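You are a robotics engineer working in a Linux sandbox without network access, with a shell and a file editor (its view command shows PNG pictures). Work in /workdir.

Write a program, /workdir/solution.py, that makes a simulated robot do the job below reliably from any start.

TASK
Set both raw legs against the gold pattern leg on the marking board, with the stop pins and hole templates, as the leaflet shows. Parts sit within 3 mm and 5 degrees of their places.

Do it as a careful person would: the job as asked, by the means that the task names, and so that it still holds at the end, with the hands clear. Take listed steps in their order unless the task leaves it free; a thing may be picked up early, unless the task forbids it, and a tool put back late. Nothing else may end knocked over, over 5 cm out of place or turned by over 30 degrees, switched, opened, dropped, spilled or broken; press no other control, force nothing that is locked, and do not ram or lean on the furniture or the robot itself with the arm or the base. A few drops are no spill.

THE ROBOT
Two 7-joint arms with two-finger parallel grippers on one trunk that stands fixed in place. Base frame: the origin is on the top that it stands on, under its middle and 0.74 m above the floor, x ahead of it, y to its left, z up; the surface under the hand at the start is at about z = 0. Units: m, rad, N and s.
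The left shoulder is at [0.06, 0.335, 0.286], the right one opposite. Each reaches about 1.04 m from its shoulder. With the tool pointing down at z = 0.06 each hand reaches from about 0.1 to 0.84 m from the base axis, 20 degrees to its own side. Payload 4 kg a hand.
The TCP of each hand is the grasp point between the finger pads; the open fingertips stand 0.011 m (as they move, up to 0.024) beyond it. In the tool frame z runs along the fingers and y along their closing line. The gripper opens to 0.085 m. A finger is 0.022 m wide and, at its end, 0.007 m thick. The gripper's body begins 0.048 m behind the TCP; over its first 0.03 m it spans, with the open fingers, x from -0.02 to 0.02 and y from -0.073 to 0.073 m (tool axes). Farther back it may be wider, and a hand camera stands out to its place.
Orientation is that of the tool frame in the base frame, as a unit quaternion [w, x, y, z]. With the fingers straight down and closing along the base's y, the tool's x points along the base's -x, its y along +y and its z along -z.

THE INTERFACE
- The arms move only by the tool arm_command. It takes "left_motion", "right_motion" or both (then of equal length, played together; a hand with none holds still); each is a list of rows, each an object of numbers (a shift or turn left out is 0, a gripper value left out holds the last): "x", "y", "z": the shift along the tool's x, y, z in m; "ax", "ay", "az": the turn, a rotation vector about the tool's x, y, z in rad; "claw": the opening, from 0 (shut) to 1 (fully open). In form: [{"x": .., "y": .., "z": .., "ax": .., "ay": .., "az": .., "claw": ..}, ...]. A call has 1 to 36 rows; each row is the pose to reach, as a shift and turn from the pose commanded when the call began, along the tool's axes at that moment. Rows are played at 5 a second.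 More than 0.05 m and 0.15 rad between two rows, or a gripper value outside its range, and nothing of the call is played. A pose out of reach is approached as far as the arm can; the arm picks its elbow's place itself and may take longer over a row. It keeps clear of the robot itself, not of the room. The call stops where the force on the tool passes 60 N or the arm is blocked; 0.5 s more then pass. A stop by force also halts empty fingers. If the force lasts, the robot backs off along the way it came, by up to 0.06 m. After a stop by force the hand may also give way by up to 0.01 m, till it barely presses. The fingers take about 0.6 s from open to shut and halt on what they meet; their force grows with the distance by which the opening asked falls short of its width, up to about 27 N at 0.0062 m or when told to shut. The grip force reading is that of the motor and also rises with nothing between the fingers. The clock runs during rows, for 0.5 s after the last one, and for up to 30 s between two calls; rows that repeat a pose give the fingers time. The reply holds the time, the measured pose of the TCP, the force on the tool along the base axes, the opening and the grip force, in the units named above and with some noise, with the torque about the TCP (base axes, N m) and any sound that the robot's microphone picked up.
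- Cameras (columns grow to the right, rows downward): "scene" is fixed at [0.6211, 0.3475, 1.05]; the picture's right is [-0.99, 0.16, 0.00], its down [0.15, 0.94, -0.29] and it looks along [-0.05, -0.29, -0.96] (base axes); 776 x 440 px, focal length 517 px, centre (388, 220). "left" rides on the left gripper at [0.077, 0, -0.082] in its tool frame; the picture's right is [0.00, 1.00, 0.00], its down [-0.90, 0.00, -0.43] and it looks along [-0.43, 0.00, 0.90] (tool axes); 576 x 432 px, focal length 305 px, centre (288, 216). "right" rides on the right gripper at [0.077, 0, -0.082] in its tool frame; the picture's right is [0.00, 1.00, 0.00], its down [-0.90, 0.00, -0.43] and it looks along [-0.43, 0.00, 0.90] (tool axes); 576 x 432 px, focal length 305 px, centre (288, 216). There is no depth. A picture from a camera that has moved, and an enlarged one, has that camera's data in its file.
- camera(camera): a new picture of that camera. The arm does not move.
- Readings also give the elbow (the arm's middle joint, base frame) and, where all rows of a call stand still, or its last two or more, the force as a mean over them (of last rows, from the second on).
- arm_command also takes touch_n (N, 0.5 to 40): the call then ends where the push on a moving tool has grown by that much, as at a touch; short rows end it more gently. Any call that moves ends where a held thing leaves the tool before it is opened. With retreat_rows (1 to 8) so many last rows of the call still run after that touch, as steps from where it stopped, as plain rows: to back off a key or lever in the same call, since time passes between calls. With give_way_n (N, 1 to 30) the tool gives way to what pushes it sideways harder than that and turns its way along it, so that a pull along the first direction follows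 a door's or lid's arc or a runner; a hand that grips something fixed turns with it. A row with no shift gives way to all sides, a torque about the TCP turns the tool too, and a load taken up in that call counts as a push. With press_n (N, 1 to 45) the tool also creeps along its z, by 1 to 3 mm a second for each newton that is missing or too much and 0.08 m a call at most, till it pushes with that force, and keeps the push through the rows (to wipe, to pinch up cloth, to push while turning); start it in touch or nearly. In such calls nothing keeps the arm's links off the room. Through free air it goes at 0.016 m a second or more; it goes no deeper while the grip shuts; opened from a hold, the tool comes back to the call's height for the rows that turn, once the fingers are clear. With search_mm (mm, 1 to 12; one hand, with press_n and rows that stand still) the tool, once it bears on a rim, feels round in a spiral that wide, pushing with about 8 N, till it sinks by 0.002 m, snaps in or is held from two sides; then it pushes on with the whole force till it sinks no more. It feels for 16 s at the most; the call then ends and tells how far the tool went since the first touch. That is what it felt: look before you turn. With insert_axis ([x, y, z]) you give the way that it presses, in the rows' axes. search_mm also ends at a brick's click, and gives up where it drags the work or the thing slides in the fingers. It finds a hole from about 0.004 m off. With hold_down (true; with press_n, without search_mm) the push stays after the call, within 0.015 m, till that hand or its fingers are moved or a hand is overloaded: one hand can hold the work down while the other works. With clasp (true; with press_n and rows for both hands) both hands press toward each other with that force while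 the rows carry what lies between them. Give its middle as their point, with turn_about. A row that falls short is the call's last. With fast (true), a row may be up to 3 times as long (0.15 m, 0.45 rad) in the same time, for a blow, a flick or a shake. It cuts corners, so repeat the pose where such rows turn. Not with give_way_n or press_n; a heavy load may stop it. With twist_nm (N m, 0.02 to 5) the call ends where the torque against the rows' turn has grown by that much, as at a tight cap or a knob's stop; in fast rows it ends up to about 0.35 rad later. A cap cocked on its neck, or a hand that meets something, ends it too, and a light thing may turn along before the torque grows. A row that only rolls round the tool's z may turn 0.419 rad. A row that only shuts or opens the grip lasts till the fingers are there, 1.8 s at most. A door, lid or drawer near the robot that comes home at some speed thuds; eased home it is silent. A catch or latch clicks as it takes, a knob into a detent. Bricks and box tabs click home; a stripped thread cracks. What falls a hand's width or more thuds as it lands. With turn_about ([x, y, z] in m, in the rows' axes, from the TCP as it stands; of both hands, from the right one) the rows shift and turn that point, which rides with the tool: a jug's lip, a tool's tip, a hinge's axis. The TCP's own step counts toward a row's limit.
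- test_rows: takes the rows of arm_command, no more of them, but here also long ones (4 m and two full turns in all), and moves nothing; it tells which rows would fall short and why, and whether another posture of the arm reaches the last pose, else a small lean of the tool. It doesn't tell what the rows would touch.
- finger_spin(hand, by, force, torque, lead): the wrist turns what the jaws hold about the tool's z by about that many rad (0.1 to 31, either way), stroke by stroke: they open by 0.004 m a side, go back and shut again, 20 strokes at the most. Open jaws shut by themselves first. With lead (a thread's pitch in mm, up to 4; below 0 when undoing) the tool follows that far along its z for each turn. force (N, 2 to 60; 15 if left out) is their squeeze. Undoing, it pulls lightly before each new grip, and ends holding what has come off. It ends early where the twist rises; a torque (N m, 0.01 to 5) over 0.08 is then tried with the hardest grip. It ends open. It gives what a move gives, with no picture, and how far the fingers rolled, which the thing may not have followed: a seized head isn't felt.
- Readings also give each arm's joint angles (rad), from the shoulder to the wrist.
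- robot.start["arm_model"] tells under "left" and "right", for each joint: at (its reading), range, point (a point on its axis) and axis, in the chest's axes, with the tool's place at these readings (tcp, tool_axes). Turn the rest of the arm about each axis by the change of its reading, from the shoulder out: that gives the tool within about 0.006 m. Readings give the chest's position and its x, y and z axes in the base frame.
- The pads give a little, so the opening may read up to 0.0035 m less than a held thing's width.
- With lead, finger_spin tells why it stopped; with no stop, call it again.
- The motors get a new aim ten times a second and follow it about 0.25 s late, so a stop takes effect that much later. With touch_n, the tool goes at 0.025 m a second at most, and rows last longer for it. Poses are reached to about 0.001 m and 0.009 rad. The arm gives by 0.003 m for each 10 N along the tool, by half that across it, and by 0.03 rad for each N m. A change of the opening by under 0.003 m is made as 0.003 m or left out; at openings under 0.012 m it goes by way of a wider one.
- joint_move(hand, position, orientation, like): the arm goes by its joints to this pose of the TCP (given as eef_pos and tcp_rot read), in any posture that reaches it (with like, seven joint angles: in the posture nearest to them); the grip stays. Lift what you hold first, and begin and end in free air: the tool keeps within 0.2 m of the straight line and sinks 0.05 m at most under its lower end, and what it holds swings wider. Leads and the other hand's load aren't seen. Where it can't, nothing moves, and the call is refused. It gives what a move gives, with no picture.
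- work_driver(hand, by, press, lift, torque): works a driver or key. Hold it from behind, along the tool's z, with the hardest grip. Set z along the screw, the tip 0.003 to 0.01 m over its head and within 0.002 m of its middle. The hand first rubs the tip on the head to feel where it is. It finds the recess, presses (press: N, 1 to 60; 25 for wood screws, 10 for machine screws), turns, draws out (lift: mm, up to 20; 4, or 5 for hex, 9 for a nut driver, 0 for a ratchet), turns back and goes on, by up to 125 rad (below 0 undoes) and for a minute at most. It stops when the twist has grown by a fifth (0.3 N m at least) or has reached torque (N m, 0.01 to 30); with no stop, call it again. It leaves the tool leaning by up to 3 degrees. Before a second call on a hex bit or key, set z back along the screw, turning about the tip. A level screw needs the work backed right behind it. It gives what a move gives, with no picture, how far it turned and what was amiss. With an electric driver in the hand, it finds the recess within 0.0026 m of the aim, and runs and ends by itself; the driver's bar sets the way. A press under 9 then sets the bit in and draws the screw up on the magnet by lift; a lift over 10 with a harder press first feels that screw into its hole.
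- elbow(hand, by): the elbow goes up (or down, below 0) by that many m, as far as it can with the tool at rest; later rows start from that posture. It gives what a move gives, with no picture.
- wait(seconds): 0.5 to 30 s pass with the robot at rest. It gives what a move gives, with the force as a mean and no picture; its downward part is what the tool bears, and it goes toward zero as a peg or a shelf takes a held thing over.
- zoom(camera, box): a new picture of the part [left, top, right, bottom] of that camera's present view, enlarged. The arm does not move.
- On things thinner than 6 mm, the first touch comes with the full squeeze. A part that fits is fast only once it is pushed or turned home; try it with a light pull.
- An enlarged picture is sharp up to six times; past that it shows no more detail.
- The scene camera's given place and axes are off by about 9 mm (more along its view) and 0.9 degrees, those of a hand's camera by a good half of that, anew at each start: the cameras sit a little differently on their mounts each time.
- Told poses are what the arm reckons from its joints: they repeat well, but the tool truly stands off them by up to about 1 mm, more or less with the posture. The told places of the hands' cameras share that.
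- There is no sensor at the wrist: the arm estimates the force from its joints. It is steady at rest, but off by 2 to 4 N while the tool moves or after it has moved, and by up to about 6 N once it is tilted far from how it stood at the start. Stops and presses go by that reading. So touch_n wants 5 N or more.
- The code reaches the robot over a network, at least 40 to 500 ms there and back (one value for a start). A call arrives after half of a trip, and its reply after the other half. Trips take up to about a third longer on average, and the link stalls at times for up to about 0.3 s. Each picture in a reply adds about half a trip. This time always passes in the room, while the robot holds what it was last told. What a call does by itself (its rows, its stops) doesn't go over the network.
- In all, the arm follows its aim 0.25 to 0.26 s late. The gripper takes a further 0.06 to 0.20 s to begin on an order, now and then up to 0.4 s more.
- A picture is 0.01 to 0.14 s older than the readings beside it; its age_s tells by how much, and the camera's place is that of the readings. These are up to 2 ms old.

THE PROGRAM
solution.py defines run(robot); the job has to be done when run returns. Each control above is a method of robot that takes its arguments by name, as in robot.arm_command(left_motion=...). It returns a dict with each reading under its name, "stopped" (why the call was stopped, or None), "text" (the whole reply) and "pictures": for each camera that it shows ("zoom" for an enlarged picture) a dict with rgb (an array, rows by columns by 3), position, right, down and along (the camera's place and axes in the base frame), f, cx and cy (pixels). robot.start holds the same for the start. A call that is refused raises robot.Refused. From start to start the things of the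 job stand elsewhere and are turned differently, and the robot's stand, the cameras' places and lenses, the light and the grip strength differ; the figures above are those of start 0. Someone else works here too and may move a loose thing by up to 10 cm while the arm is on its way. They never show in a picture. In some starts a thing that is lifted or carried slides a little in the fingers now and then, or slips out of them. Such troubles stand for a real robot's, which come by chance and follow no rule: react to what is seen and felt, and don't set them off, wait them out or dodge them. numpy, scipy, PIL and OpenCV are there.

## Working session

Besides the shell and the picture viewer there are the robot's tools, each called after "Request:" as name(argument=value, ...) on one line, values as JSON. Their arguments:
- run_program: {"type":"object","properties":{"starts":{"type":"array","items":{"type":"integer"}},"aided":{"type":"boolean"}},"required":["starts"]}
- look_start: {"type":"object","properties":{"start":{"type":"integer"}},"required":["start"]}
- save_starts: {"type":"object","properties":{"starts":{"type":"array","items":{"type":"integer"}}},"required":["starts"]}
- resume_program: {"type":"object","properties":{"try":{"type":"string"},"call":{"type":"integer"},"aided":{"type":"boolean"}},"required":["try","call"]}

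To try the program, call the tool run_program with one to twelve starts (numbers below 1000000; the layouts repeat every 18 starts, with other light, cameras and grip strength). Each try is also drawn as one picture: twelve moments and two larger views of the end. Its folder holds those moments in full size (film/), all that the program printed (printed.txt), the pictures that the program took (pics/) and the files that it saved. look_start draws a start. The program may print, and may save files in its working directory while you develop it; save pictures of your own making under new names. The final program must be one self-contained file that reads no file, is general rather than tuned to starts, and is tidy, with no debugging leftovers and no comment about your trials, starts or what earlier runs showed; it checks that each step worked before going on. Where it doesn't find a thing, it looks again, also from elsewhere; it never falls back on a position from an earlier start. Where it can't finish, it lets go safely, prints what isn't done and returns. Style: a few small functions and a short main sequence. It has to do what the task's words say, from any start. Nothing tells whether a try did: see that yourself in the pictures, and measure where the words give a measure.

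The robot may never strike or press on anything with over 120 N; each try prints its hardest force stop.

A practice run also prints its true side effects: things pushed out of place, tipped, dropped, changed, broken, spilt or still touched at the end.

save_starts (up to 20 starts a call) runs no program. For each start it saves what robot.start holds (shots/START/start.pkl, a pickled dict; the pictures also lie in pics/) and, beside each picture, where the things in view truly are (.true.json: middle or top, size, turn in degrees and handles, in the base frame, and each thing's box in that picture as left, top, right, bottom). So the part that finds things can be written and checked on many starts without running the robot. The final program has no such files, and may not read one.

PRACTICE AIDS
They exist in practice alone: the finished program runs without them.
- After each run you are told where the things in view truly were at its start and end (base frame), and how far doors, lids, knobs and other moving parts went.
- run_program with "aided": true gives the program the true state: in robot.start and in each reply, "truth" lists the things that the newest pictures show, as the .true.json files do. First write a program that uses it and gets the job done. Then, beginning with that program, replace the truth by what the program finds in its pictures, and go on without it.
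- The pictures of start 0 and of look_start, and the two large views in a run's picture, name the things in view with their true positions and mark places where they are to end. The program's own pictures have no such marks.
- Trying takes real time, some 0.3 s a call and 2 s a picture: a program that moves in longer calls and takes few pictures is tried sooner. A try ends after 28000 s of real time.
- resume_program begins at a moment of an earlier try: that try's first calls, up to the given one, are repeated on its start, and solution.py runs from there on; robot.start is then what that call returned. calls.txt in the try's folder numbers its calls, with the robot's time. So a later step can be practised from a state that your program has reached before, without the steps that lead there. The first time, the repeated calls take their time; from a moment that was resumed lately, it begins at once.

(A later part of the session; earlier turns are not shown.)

```bash
cd /workdir && cat src/60_bench.py src/70_job.py
```

```text
# ---------------------------------------------------------------- finding things

SURE = 0.45
LOOKOUTS = [(0.2, 0), (0, -0.3), (0, 0.3), (-0.15, -0.2), (0.05, -0.45), (-0.1, 0.2), (0.1, 0.4), (-0.1, 0)]


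class Bench:
    """The two arms and what is known of the things around them."""

    def __init__(self, robot):
        self.arms = [Arm(robot, "left"), Arm(robot, "right")]
        self.wanted = {LEAFLET: 1, GOLD: 1, RAW: 2, BLOCK: 1, TEMPLATE: 2, PIN: 2}
        self.things = [Thing(STAND, np.eye(4))]
        self.board = None
        self.seated = {}            # the part of each step that is done
        self.thorough = False       # whether things may lie askew or on each other

    def besides(self, thing):
        return [other for other in self.things if other is not thing]

    def loose(self):
        return [thing for thing in self.things if thing.kind in self.wanted and thing not in self.seated.values()]

    def missing(self, kind):
        return self.wanted[kind] > sum(thing.kind is kind for thing in self.things)

    def other(self, arm):
        return self.arms[arm is self.arms[0]]

    def travel(self, arm, *goals):
        """Move the hand, with what it holds, clear of everything to the first goal that it can get to."""
        things = self.things + [self.other(arm).body()]
        free = np.array(goals)[np.isfinite(effort(arm.shoulder, np.array(goals), arm.gap, things, arm.load))]
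        for goal in free[:8]:
            way, _ = find_way(arm.shoulder, arm.tool, goal, arm.gap, things, arm.load)
            if way is not None:
                break
        else:
            raise Trouble("there is no free way")
        if not arm.follow(way[:0:-2][::-1]) or difference(arm.tool, goal)[0] > 0.01:
            raise Trouble("the arm did not get there")
        if not arm.load and goal[2, 3] > 0.31 and abs(arm.upper_twist) > 0.6:
            arm.straighten(goal)

    def park(self, arm):
        """Fold the arm up, as far to its own side as there is room."""
        if not arm.parked:
            self.travel(arm, *[pose(arm.shoulder) @ spin(z=heading) @ pose((0.25, 0, 0.15)) @ spin(x=180)
                               for heading in np.sign(arm.shoulder[1]) * np.arange(90, -31, -15)])
            arm.parked = True

    def look_at(self, point, arms=None, side=None, height=0.43):
        """Bring a camera to that height over the point, if wished from that side; return its arm."""
        turns = np.array([spin(180, tilt, yaw) for tilt, yaw in product(range(-30, 61, 15), range(0, 360, 20))])
        cameras = turns @ CAMERA
        sights = cameras[:, :3, 2]
        lengths = height / -np.minimum(sights[:, 2], -0.1)
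        tools = shifted(turns, point - lengths[:, None] * sights - cameras[:, :3, 3])
        wish = unit(np.r_[(0, 0) if side is None else -0.6 * np.array([np.cos(side), np.sin(side)]), -1])
        costs = {arm: effort(arm.shoulder, tools, 0.085, self.things) + 3 * norm(sights - wish, axis=1)
                 + norm(tools[:, :3, 3] - arm.shoulder, axis=1) + 0.15 * norm(turn_of(inv(arm.tool) @ tools), axis=1)
                 + 0.3 * arm.parked for arm in arms or self.arms}
        arm = min(costs, key=lambda arm: costs[arm].min())
        if self.board:
            self.park(self.other(arm))
        self.travel(arm, *tools[np.argsort(costs[arm])[:40:2]])
        return arm

    def has_room(self, thing):
        others = [other for other in self.things if (thing.kind, other.kind) != (PIN, BLOCK) and other.kind is not WALL]
        return all(norm(thing.middle - other.middle) > 0.012
                   and other.kind.shape.distance(apply(inv(other.pose), thing.skin)).min() > -4 * MM for other in others)

    def settled(self, view, thing):
        """The thing, fitted with any tilt and moved along the line of sight till it lies on something."""
        for first in (6 * MM, 3 * MM, 2 * MM):
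            shifts = np.arange(-0.05, 0.02, MM)[:, None] * unit(thing.middle - view.eye)
            touching = clearance((thing.skin + shifts[:, None]) @ np.eye(3, 4), self.things) < 0
            thing = refine([view], thing.moved(pose(shifts[touching.argmax()])), self.things, FALLEN, first)
        return thing

    def identify(self, arm, view, kind, spot, rests):
        """The thing of that kind near the spot, or None."""
        reach = 0.012 + kind.shape.radius / 3
        close = arm.close_up(view, spot[None], kind.shape.radius + reach)
        floor = self.floor_under(spot[None])[0] * (rests is kind.rests)
        candidates, step = search(close, kind, raised(rests, floor), spot, reach, self.things)
        fitted = [refine([close], thing, self.things, RESTING if self.board else UNSURE, step) for thing in candidates]
        marks = {thing: quality(close, thing, self.things, 0.5) for thing in fitted if self.has_room(thing)}
        if self.thorough:
            fallen = [self.settled(close, thing) for thing in fitted]
            marks.update({thing: quality(close, thing, self.things, 0.5) - 0.1 for thing in fallen if self.has_room(thing)})
        return max((thing for thing in marks if marks[thing] > SURE), default=None,
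                   key=lambda thing: marks[thing] + 0.15 * right_way_round(close, thing))

    def locate(self, views, thing):
        """Measure anew where a loose thing is, or forget it if it is gone; tell whether it is there."""
        at_rest = any(np.allclose(thing.pose[2], rest[2], atol=5e-4) for rest in thing.kind.rests)
        found = refine(views, thing, self.things, RESTING if at_rest else ASKEW, 3 * MM)
        if max(quality(view, found, self.besides(thing)) for view in views) < SURE:
            self.things.remove(thing)
        thing.pose = found.pose
        return thing in self.things

    def place_of(self, step):
        return Thing(step.kind, self.board.pose @ step.place)

    def drift(self, views, part):
        """How the board with its seated parts shows moved in these pictures, near the part."""
        return offset(views, [self.board, *self.seated.values()], self.things + [part], BOLTED, 3 * MM, pose(part.middle))

    def check_seat(self, arm, view, step):
        """Look closely at the step's place. A part there counts as seated if it is well within the limits."""
        self.things, part = self.besides(self.seated.pop(step, None)), self.place_of(step)
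        views = [view, arm.close_up(view, lower_parts(part), 0.012)]
        drift = self.drift(views, part)
        found = refine(views, part.moved(drift), self.things, ASKEW, 3 * MM)
        if max(quality(view, found, self.things) for view in views) > SURE:
            found = found.moved(inv(drift))
            if norm((found.middle - part.middle) * (1, 1, 0.6)) < 2.5 * MM and difference(found.pose, part.pose)[1] < 0.07:
                found = self.seated[step] = part
            self.things.append(found)

    def floor_under(self, points):
        """The height of the board under the points that are over it, and zero for the others."""
        if not self.board:
            return np.zeros(len(points))
        return 0.016 * (abs(apply(inv(self.board.pose), points)[:, :2]).max(1) < 0.12)

    def could_be_at(self, kind, spot):
        x, y, _ = apply(inv(self.board.pose), spot)[0]
        free = self.thorough or clearance(np.r_[spot[:2], 0.012, 0][None], self.things) > 6 * MM
        return free and (0.15 < x < 0.45 if kind is LEAFLET else -0.4 < x < 0.33) and abs(y) < 0.62

    def detect(self, arm, centre):
        """Bring what is known of the things around the centre up to date with the arm's camera."""
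        view = arm.picture()
        for thing in self.loose():
            if view.shows(thing.skin, self.besides(thing)).mean() > 0.8:
                self.locate([view], thing)
        for step in STEPS:
            if step not in self.seated and self.missing(step.kind) and quality(view, self.place_of(step), self.things) > 0.2:
                self.check_seat(arm, view, step)
        for kind in filter(self.missing, self.wanted):
            places = [(spot, kind.rests) for spot in spots(view, kind, centre, self.things, self.floor_under)
                      if self.could_be_at(kind, spot)]
            if kind is PIN:
                places = [(hole, [pose((0, 0, 0.008))]) for block in self.things if block.kind is BLOCK
                          for hole in apply(block.pose, [(-0.025, 0, 0.03), (0.025, 0, 0.03)])] + places
            for spot, rests in places[:8]:
                if self.missing(kind) and view.shows(spot[None], self.things)[0]:
                    self.things += filter(None, [self.identify(arm, view, kind, spot, rests)])

    def survey(self, first):
        """Look at the first point, and then over the bench from ever other sides till every thing is found."""
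        centres = [first * (1, 1, 0), *apply(self.board.pose, np.array(2 * LOOKOUTS) @ np.eye(2, 3))]
        for turn, centre in enumerate(centres):
            self.thorough |= turn > len(LOOKOUTS)
            with suppress(Trouble):
                self.detect(self.look_at(centre, side=None if turn < 4 else RANDOM.uniform(0, 7)), centre)
            if not any(map(self.missing, self.wanted)):
                return
        self.wanted.update({kind: 0 for kind in (LEAFLET, BLOCK) if self.missing(kind)})

    def inspect(self):
        """Look from above whether the seated parts still sit."""
        arm = self.look_at(self.board.middle)
        view = arm.picture()
        for step in list(self.seated):
            self.check_seat(arm, view, step)

    def find_board(self):
        for arm in self.arms:
            arm.slide(raised(arm.tool, max(0.37 - arm.tool[2, 3], 0)), 0.025)
            arm.straighten(pose(arm.tool[:3, 3]) @ spin(x=180))
        arm = self.arms[0]
        for x, y in [(0.38, 0.0), (0.45, 0.1), (0.3, 0.2), (0.35, -0.1)]:
            view = self.look_at(np.array([x, y, 0]), [arm], side=np.pi / 2).picture()
            for spot in spots(view, BOARD, np.array([0.4, 0, 0]), self.things, self.floor_under)[:2]:
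                self.board = self.identify(arm, view, BOARD, spot, BOARD.rests)
                if self.board:
                    self.board.pose = pose(self.board.pose[:3, 3] * (1, 1, 0), turn_of(self.board.pose) * (0, 0, 1))
                    shoulders = apply(inv(self.board.pose), [arm.shoulder for arm in self.arms])
                    wall = self.board.pose @ pose((max(0.42, shoulders[:, 0].max() + 0.13), 0, 0))
                    self.things += [self.board, Thing(WALL, wall)]
                    return
        raise Trouble("the marking board is not to be seen")

    def calibrate(self, arm, height):
        """Learn from more pictures of the board, taken from two sides, how the camera sits on the hand."""
        views, first = arm.board_views, self.board.pose
        toward = np.arctan2(*(arm.shoulder - self.board.middle)[1::-1])
        for side in (-1.4, 1.4):
            self.look_at(self.board.middle, [arm], toward + side, height)
            views.append(arm.close_up(arm.picture(), self.board.skin, 0.02))

        def scene(x):
            for view in views:
                view.pose = view.told @ arm.mount @ pose(x[:3], x[3:6])
            return [(view, Thing(BOARD, first @ pose((x[6], x[7], 0), (0, 0, x[8])))) for view in views]

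        x = fit(scene, [0.004, 0.004, 0.007, 0.01, 0.01, 0.01, 0.01, 0.01, 0.02], self.things, 8 * MM)
        self.board.pose = scene(x)[0][1].pose
        arm.mount = arm.mount @ pose(x[:3], x[3:6])


# ---------------------------------------------------------------- the job

HOVER = 25 * MM


def over(bench, step, goal, height, aside):
    """A pose above the goal; above a step's place it is over the seat's rim and so many biases aside."""
    if not step:
        return raised(goal, height)
    return shifted(raised(goal, step.kind.sink + height), bench.board.pose[:3, :3] @ step.bias * aside * MM)


def choose(bench, step):
    """The easiest move of a loose part to the step's place, or else to a spot where it can be taken anew."""
    goal, parts = bench.place_of(step).pose, [thing for thing in bench.loose() if thing.kind is step.kind]
    for aim in (step, None):
        options = []
        for part in parts:
            things = bench.besides(part)
            for count, move in enumerate((moves(bench.arms, part, goal, things, step.kind.lean) if aim
                                          else detours(bench.arms, part, goal, things, bench.board))[:12]):
                if count < 3 or not options:
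                    start, end = np.array([raised(part.pose, LIFT), over(bench, aim, move.goal, HOVER, 12)]) @ move.grip.pose
                    way, cost = find_way(move.arm.shoulder, start, end, move.grip.width, things,
                                         Thing(step.kind, inv(move.grip.pose)))
                    options += [] if way is None else [replace(move, cost=move.cost + cost / 30, step=aim)]
        if options:
            return min(options, key=lambda move: move.cost)
    raise Trouble(f"no {step.kind.name} can be brought to its place")


def take(bench, move):
    """Come up to the thing in stages, looking at it before each, then grip and lift it."""
    arm, thing, grip = move.arm, move.thing, move.grip
    bench.park(bench.other(arm))
    arm.set_gap(grip.width + FINGER_ROOM)
    bench.travel(arm, thing.pose @ grip.pose @ BACK_OFF)
    for ahead in (pose((0, 0, -0.035)), np.eye(4)):
        if not bench.locate(arm.pictures(thing), thing):
            raise Trouble(f"the {thing.kind.name} is not where it was")
        if not arm.slide(thing.pose @ grip.pose @ ahead, 0.005, touch_n=10):
            raise Trouble("the fingers met something on their way")
    arm.set_gap(0)
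    if abs(arm.gap - grip.width) > 4.5 * MM:
        raise Trouble(f"the fingers missed the {thing.kind.name}")
    bench.things.remove(thing)
    arm.load = thing.moved(inv(arm.tool))
    if not arm.slide(raised(arm.tool, LIFT), 0.006):
        raise Trouble(f"the {thing.kind.name} did not come up")


def sight_in(bench, move):
    """Measure how the load sits in the fingers; return its goal as the same pictures show it."""
    arm, held = move.arm, move.arm.load.moved(move.arm.tool)
    views = arm.pictures(held, Thing(held.kind, move.goal))
    held = held.moved(offset(views, [held], bench.things, HELD, 4 * MM, arm.tool))
    if quality(views[1], held, bench.things) < SURE:
        raise Trouble(f"the {held.kind.name} does not sit in the fingers as it should")
    arm.load = held.moved(inv(arm.tool))
    return bench.drift(views, held) @ move.goal if move.step else move.goal


def put(bench, move):
    """Carry the load to its goal and lower it by sight and touch till it is down."""
    arm, step = move.arm, move.step

    def lower(goal, height, aside, pace):
        arm.slide(over(bench, step, goal, height, aside) @ inv(arm.load.pose), pace, touch_n=15)
        if arm.gap < move.grip.width / 2:
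            raise Trouble(f"the {arm.load.kind.name} slipped out")

    bench.travel(arm, over(bench, step, move.goal, HOVER, 12) @ inv(arm.load.pose))
    for _ in range(4):
        lower(sight_in(bench, move), 8 * MM, 6, 0.005)
        goal = sight_in(bench, move)
        lower(goal, 3.5 * MM, 6, 0.003)
        lower(goal, 3.5 * MM, 1, 0.003)
        lower(goal, -4 * MM - (step.kind.sink if step else 0), 1, 0.002)
        if (arm.tool @ arm.load.pose)[2, 3] < goal[2, 3] + 3 * MM:
            return
        lower(goal, 12 * MM, 1, 0.005)
    raise Trouble(f"the {move.thing.kind.name} does not go down")


def put_back(bench, move):
    """Set down what the hand still holds, where it came from if there is a way."""
    arm = move.arm
    if arm.load and arm.gap > move.grip.width / 2:
        with suppress(Trouble):
            bench.travel(arm, raised(move.thing.pose, LIFT) @ inv(arm.load.pose))
        arm.slide(raised(arm.tool, -arm.tool[2, 3]), 0.003, touch_n=10)


def let_go(move):
    move.arm.load = None
    move.arm.set_gap(move.grip.width + FINGER_ROOM)
    move.arm.slide(move.arm.tool @ BACK_OFF, 0.008)


def work_on(bench, step):
    """Move one part toward the step's place, and look at what came of it."""
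    nearest = min((thing.middle for thing in bench.loose() if thing.kind is step.kind), default=bench.board.middle,
                  key=lambda middle: norm(middle - bench.board.middle))
    bench.survey((2 * nearest + bench.board.middle) / 3)
    if step in bench.seated:
        return
    move = choose(bench, step)
    arm = move.arm
    try:
        take(bench, move)
        put(bench, move)
    except Trouble as trouble:
        print(f"{step.name}: {trouble}")
        bench.thorough |= bool(arm.load)
        put_back(bench, move)
        let_go(move)
        bench.survey(arm.tool[:3, 3])
        bench.inspect()
        return
    let_go(move)
    if move.step:
        bench.check_seat(arm, arm.picture(), step)
    else:
        bench.survey(move.goal[:3, 3])


def do_steps(bench):
    """Work through the steps in order, till a look from above shows all parts in their seats."""
    turns = dict.fromkeys(STEPS, 8)
    while step := next((step for step in STEPS if step not in bench.seated), None):
        if not turns[step]:
            raise Trouble(f"the {step.name} could not be seated")
        turns[step] -= 1
        try:
            work_on(bench, step)
            if len(bench.seated) == len(STEPS):
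                bench.inspect()
        except Trouble as trouble:
            print(f"{step.name}: {trouble}")


def run(robot):
    bench = Bench(robot)
    try:
        bench.find_board()
        for arm in bench.arms:
            bench.calibrate(arm, 0.43)
        bench.survey(apply(bench.board.pose, (0.25, 0, 0))[0])
        for arm in bench.arms:
            with suppress(Trouble):
                bench.calibrate(arm, 0.16)
        do_steps(bench)
    except Trouble as trouble:
        print(f"Stopped: {trouble}. Not done:", ", ".join(step.name for step in STEPS if step not in bench.seated))
    for arm in bench.arms:
        with suppress(Trouble):
            bench.park(arm)
```

```bash
cd /workdir && cat devhook.py; cat mk.sh lg.sh build.sh ed.py dev.py sh.py lay.py tplan.py
```

```text
# ==== DEV
import pickle as _pk, time as _time, traceback as _tb
np.set_printoptions(precision=3,suppress=True,linewidth=200)
_log=open("log.txt","w") if __name__!="solution" else None
_print=print
def print(*a):
    _print(*a,file=_log,flush=True)
    if len(a)==1 and ': ' in a[0] or str(a[0]).startswith('Stopped'): _print(*a)
_n=[0]; _G=[0]; _B=[]; _calls=[0]
_hv=hand_in_view
def hand_in_view(g): _G[0]=g; return _hv(g)
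_vi=View.__init__
def _init(self,picture,mount,wood,hand):
    _vi(self,picture,mount,wood,hand); _n[0]+=1; self.n=_n[0]; self.rgb=picture['rgb']; _calls[0]+=1
    cv2.imwrite('p%03d.jpg'%self.n,picture['rgb'][:,:,::-1],[1,95])
    b=_B[0]
    _pk.dump(dict(pic={k:v for k,v in picture.items() if k!='rgb'},mount=mount,wood=wood,tool=hand.pose,gap=_G[0],things=[(t.kind.name,t.pose) for t in b.things],
      load=[(a.load.kind.name,a.tool@a.load.pose) for a in b.arms if a.load]),open('p%03d.pk'%self.n,'wb'))
View.__init__=_init
_bi=Bench.__init__
def _binit(self,robot): _bi(self,robot); _B.append(self)
Bench.__init__=_binit
def _desc(th):
    p=th.pose; return '%s %s yaw %.1f tilt %.1f'%(th.kind.name,(th.middle*1000).round(1),np.degrees(np.arctan2(p[1,0],p[0,0])),np.degrees(np.arccos(min(1,p[2,2]))))
def _d(a,b,m):
    return '%s mm %s deg'%(((apply(b,m)-apply(a,m))[0]*1000).round(1),np.degrees(turn_of(b@inv(a))).round(1))
_q=quality; _Q=[]; _FITS=[]
def quality(view,thing,things,*a):
    q=_q(view,thing,things,*a); _Q.append((q,view.n,thing)); _FITS.append((view.n,thing.kind.name,thing.pose.copy(),q)); return q
def _qs(): return ' '.join('p%d:%.2f'%(n,q) for q,n,_ in _Q)
def _wrap(owner,name,after,before=None):
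    f=getattr(owner,name) if owner else globals()[name]
    def g(*a,**k):
        _Q.clear(); t=_time.process_time(); s=before(*a) if before else None
        try: r=f(*a,**k)
        except Trouble as e: print('  !!',name,e,_qs()); raise
        after(r,s,_time.process_time()-t,*a,**k); return r
    if owner: setattr(owner,name,g)
    else: globals()[name]=g
def _ident(r,s,t,self,arm,view,kind,spot,rests):
    b=max(_Q,key=lambda e:e[0]) if _Q else None
    print('    identify',kind.name,(spot*1000).round(),'p%d/%d'%(view.n,_n[0]),'OK '+_desc(r) if r else 'no',np.round(sorted([e[0] for e in _Q])[::-1][:4],2))
_wrap(Bench,'identify',_ident)
_wrap(Bench,'locate',lambda r,s,t,self,views,th: print('    locate','ok' if r else 'LOST',_desc(th),_d(s,th.pose,th.kind.shape.middle),_qs()),lambda self,v,th:th.pose.copy())
_wrap(Bench,'travel',lambda r,s,t,self,arm,*g: print('  travel',arm.side,(arm.tool[:3,3]*1000).round(),'tilt %.0f'%np.degrees(np.arccos(min(1,-arm.tool[2,2]))),'elbow %.0f'%(1000*norm(arm.elbow-posture(arm.shoulder,arm.tool[None])[1][0])),'t',arm.last['time'],'call',_calls[0],'cpu %.1f'%t))
_wrap(Bench,'calibrate',lambda r,s,t,self,arm,h: print("calib",arm.side,(arm.mount[:3,3]*1000).round(1),(turn_of(arm.mount)*1000).round(1),_desc(self.board),'wood',arm.wood.round(2)))
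_rd=Arm.read
def _read(self,reply): self.last=reply; return _rd(self,reply)
Arm.read=_read
def _call(self,control,**a):
    try: reply=control(**a)
    except self.robot.Refused as e: print('    REFUSED',e); return False
    _calls[0]+=1; self.read(reply); s=self.side
    if reply['stopped'] or 'touch_n' in a or 'press_n' in a or 'claw' in a.get(s+'_motion',[{}])[0]:
        print('      #%d'%_calls[0],(self.tool[:3,3]*1000).round(1),'F',reply[s+'_force'],'gap %.1f'%(self.gap*1000),'STOP '+reply['stopped'] if reply['stopped'] else '')
    for l in reply['text'].split('\n'):
        if 'sound' in l.lower() or 'heard' in l.lower(): print('      SOUND',l)
    return not reply['stopped']
Arm.call=_call
def _ch(r,s,t,bench,step):
    m,direct=r,r.step; tl=lambda T:round(np.degrees(np.arccos(min(1,-T[2,2]))))
    print('CHOOSE',step.name,'direct' if direct else 'detour to %s'%_desc(Thing(step.kind,m.goal)),m.arm.side,_desc(m.thing),'cost %.1f tilt %d/%d w%d'%(m.cost,tl(m.thing.pose@m.grip.pose),tl(m.goal@m.grip.pose),m.grip.width*1000),'cpu %.1f'%t)
_wrap(None,'choose',_ch)
_wrap(None,'take',lambda *a:None); _wrap(None,'put',lambda *a:None)
def _si(r,s,t,bench,move):
    arm,goal=move.arm,move.goal
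    now=arm.tool@arm.load.pose
    print('    sight load',_d(arm.tool@s,now,np.zeros(3)),'board',_d(goal,r,np.zeros(3)),'to go',_d(now,r,np.zeros(3)),_qs())
_wrap(None,'sight_in',_si,lambda bench,m:m.arm.load.pose.copy())
_rf=refine; _R=[0]
def refine(views,thing,*a):
    r=_rf(views,thing,*a); _R[0]=_d(thing.pose,r.pose,thing.kind.shape.middle); return r
_wrap(Bench,'check_seat',lambda r,s,t,bench,arm,view,step:print('SEAT',step.name,'YES' if step in bench.seated else 'NO',_R[0],_qs()))
_run=run
def run(robot):
    try: _run(robot)
    except Exception as e: print(_tb.format_exc()); _print('EXC',repr(e))
    print('END cpu',_time.process_time(),'board',_B[0].board and _desc(_B[0].board))
    _pk.dump(_FITS,open('fits.pk','wb'))
#!/bin/bash
cd /workdir; ./build.sh; cat lib.py devhook.py $1 > solution.py; python3 -c "import solution"
#!/bin/bash
# compact log: lg.sh run [from-pattern]
grep -v "identify.* no \|  travel \|locate ok\|^calib" runs/$1*/log.txt | sed 's/stopped in row/row/; s/; the commanded pose is now the measured one//' | cut -c1-${W:-190}
#!/bin/bash
cd /workdir; cat src/*.py > lib.py
import glob
def sub(a,b,n=1):
    hits=[f for f in sorted(glob.glob('/workdir/src/*.py')) if a in open(f).read()]
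    assert len(hits)==1,(hits,a)
    s=open(hits[0]).read(); assert s.count(a)==n,(s.count(a),a); open(hits[0],'w').write(s.replace(a,b))
def cut(a,z,b):
    """replace from a up to (not including) z"""
    hits=[f for f in sorted(glob.glob('/workdir/src/*.py')) if a in open(f).read()]
    assert len(hits)==1,(hits,a)
    s=open(hits[0]).read(); assert s.count(a)==1; i=s.index(a); j=s.index(z,i+1) if z else len(s); open(hits[0],'w').write(s[:i]+b+s[j:])
from lib import *
import lib,pickle,glob,time,json
from mont import mont
np.set_printoptions(precision=3,suppress=True,linewidth=170)
def load(f): return pickle.load(open(f,'rb'))
def draw(view,rgb,things,others=(),col=(0,255,0),scale=1):
    im=np.ascontiguousarray(rgb[:,:,::-1]); im=cv2.resize(im,None,fx=scale,fy=scale,interpolation=cv2.INTER_CUBIC)
    for th in things:
        b=view.outline(th,list(others)); s=th.kind.shape
        if not len(b): continue
        e=(view.pixels(apply(th.pose,s.at[b]+0.6*s.half[b]*[[[-1]],[[1]]]))+.5)*scale-.5
        for p,q in zip(*e): cv2.line(im,tuple((p*16).astype(int)),tuple((q*16).astype(int)),col,1,cv2.LINE_AA,4)
    return im
def txt(im,t): cv2.putText(im,t,(4,16),0,0.55,(0,0,0),3); cv2.putText(im,t,(4,16),0,0.55,(0,255,255),1); return im
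def desc(th):
    p=th.pose; return '%s %s yaw %.1f tilt %.1f'%(th.kind.name,(th.middle*1000).round(1),np.degrees(np.arctan2(p[1,0],p[0,0])),np.degrees(np.arccos(min(1,p[2,2]))))
KINDS={k.name:k for k in (GOLD,RAW,PIN,TEMPLATE,BLOCK,LEAFLET,BOARD,WALL,STAND)}
def rec(run,n):
    d=glob.glob('runs/%s*'%run)[0]; r=load('%s/p%03d.pk'%(d,n)); p=r['pic']; p['rgb']=cv2.imread('%s/p%03d.jpg'%(d,n))[:,:,::-1]
    v=View(p,r['mount'],r['wood'],Thing(hand_in_view(r['gap']),r['tool'])); v.rgb=p['rgb']
    return v,[Thing(KINDS[k],P) for k,P in r['things']]
def show(run,ns,cols=3,scale=1,out='v/a.png',plain=False):
    d=glob.glob('runs/%s*'%run)[0]; F=load(d+'/fits.pk'); ims=[]
    for n in ns:
        v,th=rec(run,n); fs=[f for f in F if f[0]==n]
        best={}
        for f in fs:
            key=(f[1],)+tuple((f[2][:2,3]/0.08).round())
            if key not in best or f[3]>best[key][3]: best[key]=f
        T=[Thing(KINDS[f[1]],f[2]) for f in best.values()]
        oth=[t for t in th if all(t.kind is not x.kind or norm(t.middle-x.middle)>0.02 for x in T)]
        ims.append(txt(draw(v,v.rgb,[] if plain else T,oth,scale=scale),'p%d '%n+' '.join('%.2f'%f[3] for f in best.values())))
    mont(out,ims,cols)
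import sys
from dev import *
a=sys.argv; o=dict(x.split('=') for x in a if '=' in x)
show(a[1],[int(x) for x in a[2:] if '=' not in x],int(o.get('c',3)),float(o.get('s',1)),plain='p' in o)
import json,glob,pickle,numpy as np
def things(s):
    out=[]
    for k in [d for d in glob.glob('shots/*') if int(d.split('/')[1])%18==s]:
        for f in glob.glob(k+'/pics/*.true.json'):
            for t in json.load(open(f))['things']:
                if not any(o['name']==t['name'] and np.linalg.norm(np.subtract(o['centre'],t['centre']))<0.012 for o in out): out.append(t)
    return sorted(out,key=lambda t:t['name'])
if __name__=='__main__':
    for s in range(18):
        print(s,' | '.join('%s %d,%d,%d y%d%s'%(t['name'].split()[-1][:4] if 'leg' not in t['name'] else t['name'][:3],*(np.array(t['centre'])*1000).round(),t['yaw'],' t%d'%t['tilt'] if t['tilt'] else '') for t in things(s)))
    st=pickle.load(open('shots/0/start.pkl','rb')); print(st['arm_model'])
    for s in range(18):
        st=pickle.load(open(f'shots/{s}/start.pkl','rb')); print(s,st['left_eef_pos'],st['left_joint angles'],st['right_eef_pos'],st['right_joint angles'])
import time,sys
from lib import *
import lay
KINDS={k.name:k for k in (GOLD,RAW,PIN,TEMPLATE,BLOCK,LEAFLET)}
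def from_truth(t):
    k=KINDS[t['name']]; c=np.array(t['centre'])
    if k is LEAFLET: return Thing(k,pose(np.r_[c[:2],0])@spin(z=t['yaw']+90))
    R=spin(z=t['yaw'])@spin(y=t['tilt']); 
    h={GOLD:.089,RAW:.089,PIN:.028,TEMPLATE:.011,BLOCK:.011}[k]
    return Thing(k,pose(c)@R@pose((0,0,-h)))
class A:
    def __init__(s,n,y): s.name=n; s.shoulder=np.array([.06,y,.286])
arms=[A('left',.33),A('right',-.33)]
import pickle,cv2
BD={6:(.2924,-.1478),9:(.35,.011),11:(.283,-.24),15:(.344,-.243),0:(.556,.005),5:(.508,-.043)}
def board_of(s):
    if s in BD: return pose(np.r_[BD[s],0])@spin(z=-90 if s in(0,5) else 0)
    st=pickle.load(open(f'shots/{s}/start.pkl','rb')); p=st['pictures']['scene']
    im=np.log(p['rgb'].astype('f4')+8); a=im[...,0]-im[...,2]
    m=(cv2.GaussianBlur(a,(0,0),1)<-0.25).astype('u1'); n,l,stt,c=cv2.connectedComponentsWithStats(m); k=1+stt[1:,4].argmax()
    v,u=np.nonzero(l==k); d=np.outer((u-p['cx'])/p['f'],p['right'])+np.outer((v-p['cy'])/p['f'],p['down'])+p['along']
    X=p['position']+d*((0.016-p['position'][2])/d[:,2:]); lo,hi=np.percentile(X,[0.3,99.7],axis=0)
    return pose(np.r_[(lo+hi)[:2]/2,0])@spin(z=-90 if s in(0,5) else 0)
if __name__=='__main__':
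  for s in map(int,sys.argv[1:]) if sys.argv[1:] else range(18):
    parts=[from_truth(t) for t in lay.things(s)]
    board=Thing(BOARD,board_of(s)); fixed=[board,Thing(WALL,board.pose@pose((0.46 if s in (0,5) else 0.42,0,0))),Thing(STAND,np.eye(4))]
    print('== layout',s,board.pose[:2,3].round(3))
    done=[]
    for st in STEPS:
        c=[p for p in parts if p.kind is st.kind and p not in done]
        if not c: continue
        th=min(c,key=lambda p:norm(p.middle-board.middle)); done.append(th)
        others=fixed+[p for p in parts if p is not th]; goal=board.pose@st.place
        for k in range(3):
            t=time.time(); ms=moves(arms,th,goal,others,th.kind.lean); direct=bool(ms)
            if not ms: ms=detours(arms,th,goal,others,board)
            t1=time.time()
            if not ms: print('  ',st.name,'NONE',th.pose[:3,3]); break
            for i,m in enumerate(ms[:6]):
                hover=shifted(raised(m.goal,th.kind.sink+.01),board.pose[:3,:3]@st.away*0.012*direct)
                way=find_way(m.arm.shoulder,raised(th.pose@m.grip.pose,LIFT),hover@m.grip.pose,m.grip.width,others,Thing(th.kind,inv(m.grip.pose)))
                if way is not None: break
            tl=lambda T:round(np.degrees(np.arccos(min(1,-T[2,2]))))
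            print('   %-20s %s %-5s n=%d i=%d cost %.1f tilt %d/%d w%d'%(st.name,'direct' if direct else 'detour',m.arm.name,len(ms),i,m.cost,tl(th.pose@m.grip.pose),tl(m.goal@m.grip.pose),m.grip.width*1000),'way',None if way is None else (len(way),int(1000*(way[:,2,3].max()-way[0,2,3]))),'t %.1f %.1f'%(t1-t,time.time()-t1))
            th.pose=m.goal
            if direct: break
```

```bash
cd /workdir && grep -v "identify.* no \|locate ok\|^calib" runs/018_start1/log.txt | sed 's/stopped in row/row/; s/; the commanded pose is now the measured one//' | cut -c1-190 | tail -110
```

```text
  travel left [491. -14. 320.] tilt 30 elbow 21 t 972.5 call 570 cpu 0.1
  travel left [ 60. 579. 436.] tilt 0 elbow 63 t 993.3 call 581 cpu 0.9
  travel right [ 318. -244.  321.] tilt 30 elbow 3 t 1008.6 call 586 cpu 0.6
  travel right [  60. -579.  437.] tilt 0 elbow 37 t 1025.5 call 596 cpu 0.7
  travel left [314. 254. 320.] tilt 30 elbow 4 t 1036.2 call 599 cpu 0.7
  travel left [ 295. -112.  348.] tilt 0 elbow 26 t 1049.8 call 608 cpu 0.3
  travel left [ 61. 580. 436.] tilt 0 elbow 46 t 1074.8 call 622 cpu 1.0
  travel right [ 526. -444.  348.] tilt 0 elbow 25 t 1082.2 call 624 cpu 0.7
  travel right [  60. -580.  436.] tilt 0 elbow 40 t 1097.3 call 633 cpu 0.6
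  travel left [148. 122. 349.] tilt 0 elbow 28 t 1109.9 call 637 cpu 0.9
SEAT far stop pin YES [ 0.6 -0.3 -0.7] mm [-0.1  0.1 -0. ] deg p341:0.86 p342:0.80
CHOOSE left raw leg detour to raw leg [311.7 373.4  88.9] yaw 126.7 tilt 0.0 left raw leg [301.2  57.1 100. ] yaw 90.3 tilt 0.1 cost 31.0 tilt 45/45 w16 cpu 8.2
      #640 [147.5 122.3 348.7] F [0.4, -0.8, 0.6] gap 29.5 
  travel left [342.  78. 133.] tilt 45 elbow 66 t 1132.7 call 644 cpu 1.0
      #647 [339.7  62.7 116.1] F [1.0, 0.3, 2.9] gap 29.5 
      #650 [338.7  40.1  92.5] F [1.3, -1.0, 3.3] gap 29.5 
      #651 [339.3  40.7  92.7] F [3.4, -1.5, 2.8] gap 16.0 
  travel left [356. 381. 103.] tilt 45 elbow 4 t 1151.4 call 655 cpu 2.4
    sight load [ 2.5 -3.3 -5. ] mm [-3.4 -3.   0.1] deg board [0. 0. 0.] mm [ 0.  0. -0.] deg to go [ -1.6   3.8 -18.6] mm [ 3.6  3.1 -0.3] deg p348:0.62
      #658 [358.9 378.9  91.4] F [0.6, -2.3, -6.1] gap 16.0 
    sight load [-0.4  0.3 -0.3] mm [-1.  -1.2 -0.4] deg board [0. 0. 0.] mm [ 0.  0. -0.] deg to go [-0.2 -0.4 -8.4] mm [0.9 1.2 0.6] deg p350:0.65
      #661 [359.8 376.9  85.4] F [0.9, -1.1, -6.7] gap 16.0 
      #662 [360.6 378.1  85.4] F [0.3, -2.0, -6.5] gap 16.0 
      #663 [360.5 377.5  79.5] F [1.5, -2.1, 1.3] gap 16.0 
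      #664 [360.7 377.1  79.5] F [2.3, -2.4, 0.9] gap 29.5 
  travel left [302. 316. 322.] tilt 30 elbow 8 t 1167.4 call 666 cpu 0.6
    identify raw leg [327. 361.  15.] p351/352 OK raw leg [317.9 366.1  88.9] yaw 127.2 tilt 0.0 [0.88 0.88 0.88 0.88]
  travel left [298. 194. 320.] tilt 30 elbow 6 t 1175.4 call 670 cpu 0.1
CHOOSE left raw leg direct left raw leg [317.7 366.7  88.9] yaw 126.4 tilt 0.0 cost 5.7 tilt 0/0 w16 cpu 2.1
      #672 [297.8 194.  320.1] F [-0.3, -0.2, -0.3] gap 29.5 
  travel left [369. 363. 230.] tilt 0 elbow 20 t 1185.3 call 674 cpu 0.5
      #677 [370.9 362.9 204.7] F [1.3, -1.4, 2.4] gap 29.5 
      #680 [371.3 363.3 171. ] F [0.7, -0.5, 1.8] gap 29.5 
      #681 [371.5 363.2 171.2] F [0.0, -1.6, 2.4] gap 16.0 
  travel left [334.  30. 221.] tilt 0 elbow 16 t 1200.6 call 684 cpu 0.7
    sight load [ 3.5 -3.  -0.1] mm [-0.5 -1.1 -0.1] deg board [-0.8 -1.4  1.1] mm [ 0.2  0.1 -0.3] deg to go [  3.6  -4.9 -32.7] mm [0.8 1.2 0.1] deg p359:0.86
      #687 [337.8  26.1 204.4] F [0.5, -0.8, -5.7] gap 16.0 
    sight load [-1.3  0.6 -2. ] mm [-0.5 -0.1 -0.1] deg board [-0.9 -1.2  1.1] mm [ 0.   0.2 -0.3] deg to go [  3.8  -4.2 -14.9] mm [0.4 0.4 0.1] deg p361:0.73
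      #690 [339.3  24.9 201.3] F [-0.4, 0.1, -5.9] gap 16.0 
      #691 [342.1  21.4 201.7] F [-0.5, -0.1, -6.1] gap 16.0 
      #692 [342.2  20.8 187.3] F [-0.1, -1.1, 1.3] gap 16.0 
      #693 [342.   21.  187.3] F [0.1, -1.0, 2.1] gap 29.5 
SEAT left raw leg YES [ 0.5  0.2 -1.2] mm [-0.2 -0.1  0.2] deg p362:0.76 p363:0.83
  travel left [337.  65. 334.] tilt 30 elbow 12 t 1217.1 call 697 cpu 0.1
SEAT gold pattern leg YES [-0.6 -0.3 -0.9] mm [-0.4  0.1  0.2] deg p364:0.08 p365:0.66
SEAT far raw leg YES [-0.3  0.3 -0.4] mm [-0.3 -0.3  0.3] deg p364:0.82 p366:0.87
SEAT near hole template NO [-1.  -0.7  0.1] mm [ 0.1 -1.  -0. ] deg p364:0.00 p367:0.00
SEAT left stop pin NO [-0.6  0.1  0.1] mm [ 0.3 -0.  -0. ] deg p364:0.28 p368:0.28
SEAT right hole template YES [-0.2 -0.3 -0.1] mm [ 0.1 -0.2 -0.2] deg p364:0.22 p369:0.81
SEAT far stop pin NO [-0.3 -0.  -0.2] mm [-0.1 -0.4  0. ] deg p364:0.29 p370:0.11
SEAT left raw leg YES [ 1.  -0.  -0.9] mm [0.1 0.1 0.2] deg p364:0.85 p371:0.90
  travel left [335.  64. 321.] tilt 30 elbow 11 t 1221.0 call 706 cpu 0.1
    identify hole template [271. -52.  27.] p372/373 OK hole template [272.5 -43.6  31.1] yaw -177.0 tilt 171.0 [0.82 0.82 0.82 0.82]
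  travel left [536.  65. 320.] tilt 30 elbow 36 t 1236.4 call 717 cpu 0.1
SEAT far stop pin NO [-0.3  0.1 -0.8] mm [ 0.1 -0.1  0. ] deg p382:0.18 p383:0.19
    identify stop pin [432.  12.  31.] p382/386 OK stop pin [429.3  16.2  44. ] yaw 21.2 tilt 0.0 [0.49 0.49 0.48 0.48]
  travel left [ 337. -236.  321.] tilt 30 elbow 34 t 1251.9 call 729 cpu 0.1
  travel left [334. 364. 320.] tilt 30 elbow 3 t 1271.3 call 740 cpu 0.1
SEAT left stop pin YES [-0.6 -0.9 -0.3] mm [-0.   0.1 -0.1] deg p399:0.84 p400:0.76
  travel left [393.  71. 321.] tilt 30 elbow 16 t 1275.5 call 743 cpu 0.1
    locate LOST stop pin [426.7  15.6  43.7] yaw 21.2 tilt 2.3 [-2.5 -0.7 -0.3] mm [-1.3 -1.9  0. ] deg p401:0.01
  travel left [536.  65. 321.] tilt 30 elbow 47 t 1287.4 call 753 cpu 0.1
SEAT far stop pin NO [-0.4  0.  -0.7] mm [-0. -0.  0.] deg p410:0.23 p411:0.24
    identify stop pin [432.  12.  31.] p410/414 OK stop pin [429.3  16.4  44. ] yaw 0.7 tilt 0.0 [0.48 0.48 0.48 0.48]
CHOOSE far stop pin direct left stop pin [429.3  16.4  44. ] yaw 0.7 tilt 0.0 cost 2.3 tilt 0/0 w16 cpu 1.3
      #759 [536.2  65.  321. ] F [0.7, -1.0, 0.9] gap 29.5 
  travel left [428.  16. 137.] tilt 0 elbow 14 t 1299.4 call 761 cpu 0.2
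      #764 [432.4  19.7 108.8] F [1.4, -0.4, 1.5] gap 29.5 
      #767 [430.7  18.6  70.6] F [-0.4, -2.0, 2.1] gap 29.5 
      #768 [430.6  18.7  70.7] F [-0.4, -1.9, 2.1] gap 16.0 
  travel left [426.  25. 102.] tilt 0 elbow 15 t 1310.6 call 770 cpu 0.3
    sight load [ 0.   0.4 -0.7] mm [ 0.6 -0.2 -0.1] deg board [-1.2 -1.5  0.5] mm [ 0.2  0.1 -0.3] deg to go [ -1.1  -9.  -37. ] mm [-0.3  0.1 -0.2] deg p420:0.57
      #773 [424.4  20.   87.2] F [1.3, -1.1, 1.1] gap 16.0 
    sight load [-0.9 -1.1 -2.7] mm [ 0.2  0.4 -0.1] deg board [-0.7 -1.5  0.6] mm [ 0.2  0.1 -0.2] deg to go [  1.8  -3.  -19.7] mm [-0.2 -0.3 -0.1] deg p422:0.65
      #776 [426.7  20.7  85. ] F [0.3, -2.0, 0.8] gap 16.0 
      #777 [425.6  18.2  84.7] F [0.7, -1.4, 0.1] gap 16.0 
      #778 [426.7  17.9  71. ] F [0.5, -1.0, 2.1] gap 16.0 STOP row 12 (left hand): the force on the tool changed by as much as was asked; the commanded pose now lies on the row's line, as f
      #779 [426.6  17.3  93.7] F [0.5, -0.8, -1.9] gap 16.0 
    sight load [-1.5 -0.3 -2.1] mm [ 0.4 -0.4  0.1] deg board [-0.8 -1.5  0.4] mm [ 0.2  0.  -0.3] deg to go [  0.6   0.1 -24.4] mm [-0.4  0.5 -0.1] deg p424:0.69
      #782 [427.   22.1  91.4] F [0.7, -2.3, 0.4] gap 16.0 
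    sight load [-0.  -0.8 -1.7] mm [ 0.5 -1.2  0.2] deg board [-0.6 -1.5  0.4] mm [ 0.2  0.1 -0.3] deg to go [  1.3  -3.6 -20.4] mm [-0.7  0.9 -0.2] deg p426:0.73
      #785 [429.9  22.7  87.9] F [0.1, -1.9, 1.0] gap 15.5 
      #786 [429.2  20.   88.9] F [0.5, -0.4, -0.1] gap 15.5 
      #787 [429.2  19.5  70.4] F [-1.3, 0.6, 11.2] gap 15.5 
      #788 [429.1  19.5  70.3] F [0.4, -0.9, 2.9] gap 29.5 
SEAT far stop pin YES [-0.7  0.1 -1.1] mm [-0.1 -0.2  0.2] deg p427:0.80 p428:0.81
  travel left [241. -47. 321.] tilt 30 elbow 5 t 1340.3 call 793 cpu 0.5
  !! choose no hole template can be brought to its place 
near hole template: no hole template can be brought to its place
  travel left [241. -47. 320.] tilt 30 elbow 6 t 1358.5 call 795 cpu 0.1
  !! choose no hole template can be brought to its place 
near hole template: no hole template can be brought to its place
  travel left [241. -47. 320.] tilt 30 elbow 6 t 1376.6 call 797 cpu 0.1
  !! choose no hole template can be brought to its place 
near hole template: no hole template can be brought to its place
  travel left [240. -48. 320.] tilt 30 elbow 6 t 1393.4 call 799 cpu 0.1
  !! choose no hole template can be brought to its place 
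near hole template: no hole template can be brought to its place
  travel left [241. -48. 321.] tilt 30 elbow 6 t 1410.3 call 801 cpu 0.1
  !! choose no hole template can be brought to its place 
near hole template: no hole template can be brought to its place
  travel left [240. -47. 320.] tilt 30 elbow 6 t 1428.1 call 803 cpu 0.1
  !! choose no hole template can be brought to its place 
near hole template: no hole template can be brought to its place
  travel left [241. -47. 322.] tilt 30 elbow 6 t 1446.7 call 805 cpu 0.1
  !! choose no hole template can be brought to its place 
near hole template: no hole template can be brought to its place
Stopped: the near hole template could not be seated. Not done: near hole template
  travel left [ 60. 580. 436.] tilt 0 elbow 4 t 1480.7 call 811 cpu 1.1
END cpu 422.129914212 board marking board [346.1   5.4  13. ] yaw 0.3 tilt 0.0
```

```bash
cd /workdir && ls runs/018_start1 | grep -v "^p[0-9]" ; tail -40 runs/018_start1/calls.txt | cut -c1-220; python3 lay.py | head -18
```

```text
calls.txt
film
film.png
fits.pk
log.txt
pics
printed.txt
solution.py
772 1310.9 s zoom
773 1312.9 s arm_command
774 1313.1 s camera
775 1313.3 s zoom
776 1314.7 s arm_command
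777 1315.9 s arm_command
778 1319.1 s arm_command
779 1321.1 s arm_command
780 1321.2 s camera
781 1321.4 s zoom
782 1322.8 s arm_command
783 1323.0 s camera
784 1323.2 s zoom
785 1324.8 s arm_command
786 1326.1 s arm_command
787 1329.7 s arm_command
788 1331.6 s arm_command
789 1334.2 s arm_command
790 1334.3 s camera
791 1334.5 s zoom
792 1337.9 s arm_command
793 1340.3 s arm_command
794 1340.5 s camera
795 1358.5 s arm_command
796 1358.6 s camera
797 1376.6 s arm_command
798 1376.8 s camera
799 1393.4 s arm_command
800 1393.6 s camera
801 1410.3 s arm_command
802 1410.4 s camera
803 1428.1 s arm_command
804 1428.2 s camera
805 1446.7 s arm_command
806 1446.8 s camera
807 1467.6 s arm_command
808 1471.2 s arm_command
809 1474.9 s arm_command
810 1477.2 s elbow
811 1480.7 s joint_move
0 gol 347,-120,89 y76 | temp 368,289,11 y71 | temp 204,74,11 y-106 | leaf 589,-311,133 y178 | bloc 320,70,11 y180 | raw 805,-60,89 y178 | raw 965,-93,89 y-127 | pin 444,151,28 y-88 | pin 332,189,28 y48
1 gol 392,-224,89 y179 | temp 286,-369,11 y123 | temp 436,-322,11 y-48 | leaf 613,134,133 y-84 | bloc 280,-230,11 y-90 | raw 274,261,89 y173 | raw 427,309,89 y174 | pin 109,-84,28 y-47 | pin 121,-234,28 y68
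2 gol 425,-398,89 y-138 | temp 416,-517,11 y36 | leaf 609,-179,133 y-89 | raw 415,-5,89 y-145 | raw 265,247,89 y74 | pin 180,-426,28 y-127 | pin 369,-530,28 y33
3 gol 411,-384,89 y-86 | temp 177,-359,11 y99 | temp 273,-494,11 y52 | leaf 610,-88,133 y-103 | bloc 280,-330,11 y-90 | raw 199,149,89 y107 | pin 194,-216,28 y-51 | pin 258,-432,28 y-59
4 gol 438,-398,89 y-65 | temp 138,-455,11 y-76 | temp 470,-534,11 y-41 | leaf 652,-138,133 y-94 | bloc 280,-380,11 y-90 | raw 351,70,89 y-108 | raw 493,194,89 y-88 | pin 347,-342,28 y120 | pin 219,-359,28 y149
5 gol 278,-124,89 y-22 | temp 118,-45,11 y-76 | temp 146,72,11 y147 | leaf 563,-319,133 y-176 | bloc 270,20,11 y180 | raw 760,17,89 y-84 | raw 887,-171,89 y-132 | pin 468,156,28 y-106 | pin 331,188,28 y89
6 gol 432,-350,89 y-18 | temp 191,-445,11 y170 | temp 374,-560,11 y110 | leaf 608,-146,133 y-90 | bloc 327,-416,11 y-97 | raw 177,60,89 y14 | raw 391,143,89 y38 | pin 245,-439,28 y159 | pin 324,-441,36 y-97
7 gol 434,-224,89 y14 | temp 139,-434,11 y23 | temp 304,-445,11 y-24 | leaf 609,-33,133 y-90 | bloc 230,-280,11 y-90 | raw 397,175,89 y-163 | raw 400,337,89 y89 | pin 154,-279,28 y-127 | pin 250,-189,28 y111
8 gol 500,-335,89 y-104 | temp 307,-408,11 y52 | temp 354,-299,11 y58 | leaf 635,-28,133 y-94 | bloc 280,-280,11 y-90 | raw 350,182,89 y-41 | raw 458,403,89 y-23 | pin 345,-201,28 y133 | pin 373,-245,28 y178
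9 gol 445,-246,89 y171 | temp 286,-358,11 y-62 | temp 486,-363,11 y28 | leaf 652,6,133 y-86 | bloc 308,-227,11 y-98 | raw 303,221,89 y-94 | raw 498,332,89 y-64 | pin 166,-187,28 y-57 | pin 278,-314,8 y-11 t90
10 gol 461,-115,89 y-141 | temp 397,-242,11 y-83 | temp 326,-301,11 y179 | leaf 648,151,133 y-89 | bloc 280,-130,11 y-90 | raw 447,359,89 y76 | raw 188,417,89 y130 | pin 231,-95,28 y-113 | pin 91,-171,28 y-142
11 gol 414,-449,89 y141 | temp 53,-487,11 y114 | temp 434,-567,11 y81 | leaf 548,-131,133 y-91 | bloc 230,-480,11 y-90 | raw 295,-35,89 y-95 | raw 303,248,89 y94 | pin 291,-437,28 y93 | pin 144,-362,28 y101
12 gol 418,-201,89 y-141 | temp 131,-290,11 y10 | temp 361,-357,11 y124 | leaf 659,30,133 y-90 | bloc 280,-230,11 y-90 | raw 481,199,89 y-111 | raw 306,430,89 y14 | pin 188,-77,28 y83 | pin 122,-169,28 y-2
13 gol 446,-395,89 y-18 | temp 337,-535,11 y-46 | temp 515,-491,11 y75 | leaf 643,-77,133 y-89 | bloc 280,-430,11 y-90 | raw 455,21,89 y-70 | raw 273,63,89 y-176 | pin 305,-350,28 y76 | pin 331,-406,28 y-11
14 gol 453,-378,89 y125 | temp 355,-564,11 y-70 | temp 243,-398,11 y5 | leaf 659,-127,133 y-89 | bloc 178,-366,11 y-104 | raw 443,87,89 y-170 | raw 420,258,89 y-115 | pin 277,-337,28 y119 | pin 172,-390,36 y-104
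15 gol 397,-445,89 y100 | temp 466,-537,11 y124 | temp 467,-641,11 y-112 | leaf 596,-242,133 y-90 | bloc 163,-394,11 y-92 | raw 341,22,89 y78 | raw 419,194,89 y72 | pin 192,-306,8 y175 t90 | pin 243,-436,28 y-98
16 gol 446,-352,89 y157 | temp 416,-493,11 y44 | temp 315,-569,11 y153 | leaf 653,-87,133 y-91 | bloc 161,-242,11 y-79 | raw 344,110,89 y-106 | raw 307,303,89 y127 | pin 342,-318,28 y-93 | pin 222,-233,8 y-77 t90
17 gol 464,-408,89 y-52 | temp 172,-563,11 y176 | temp 480,-517,11 y-27 | leaf 656,-86,133 y-93 | bloc 268,-408,11 y-121 | raw 255,7,89 y-159 | raw 445,210,89 y-16 | pin 367,-384,28 y104 | pin 307,-459,8 y-123 t90
```

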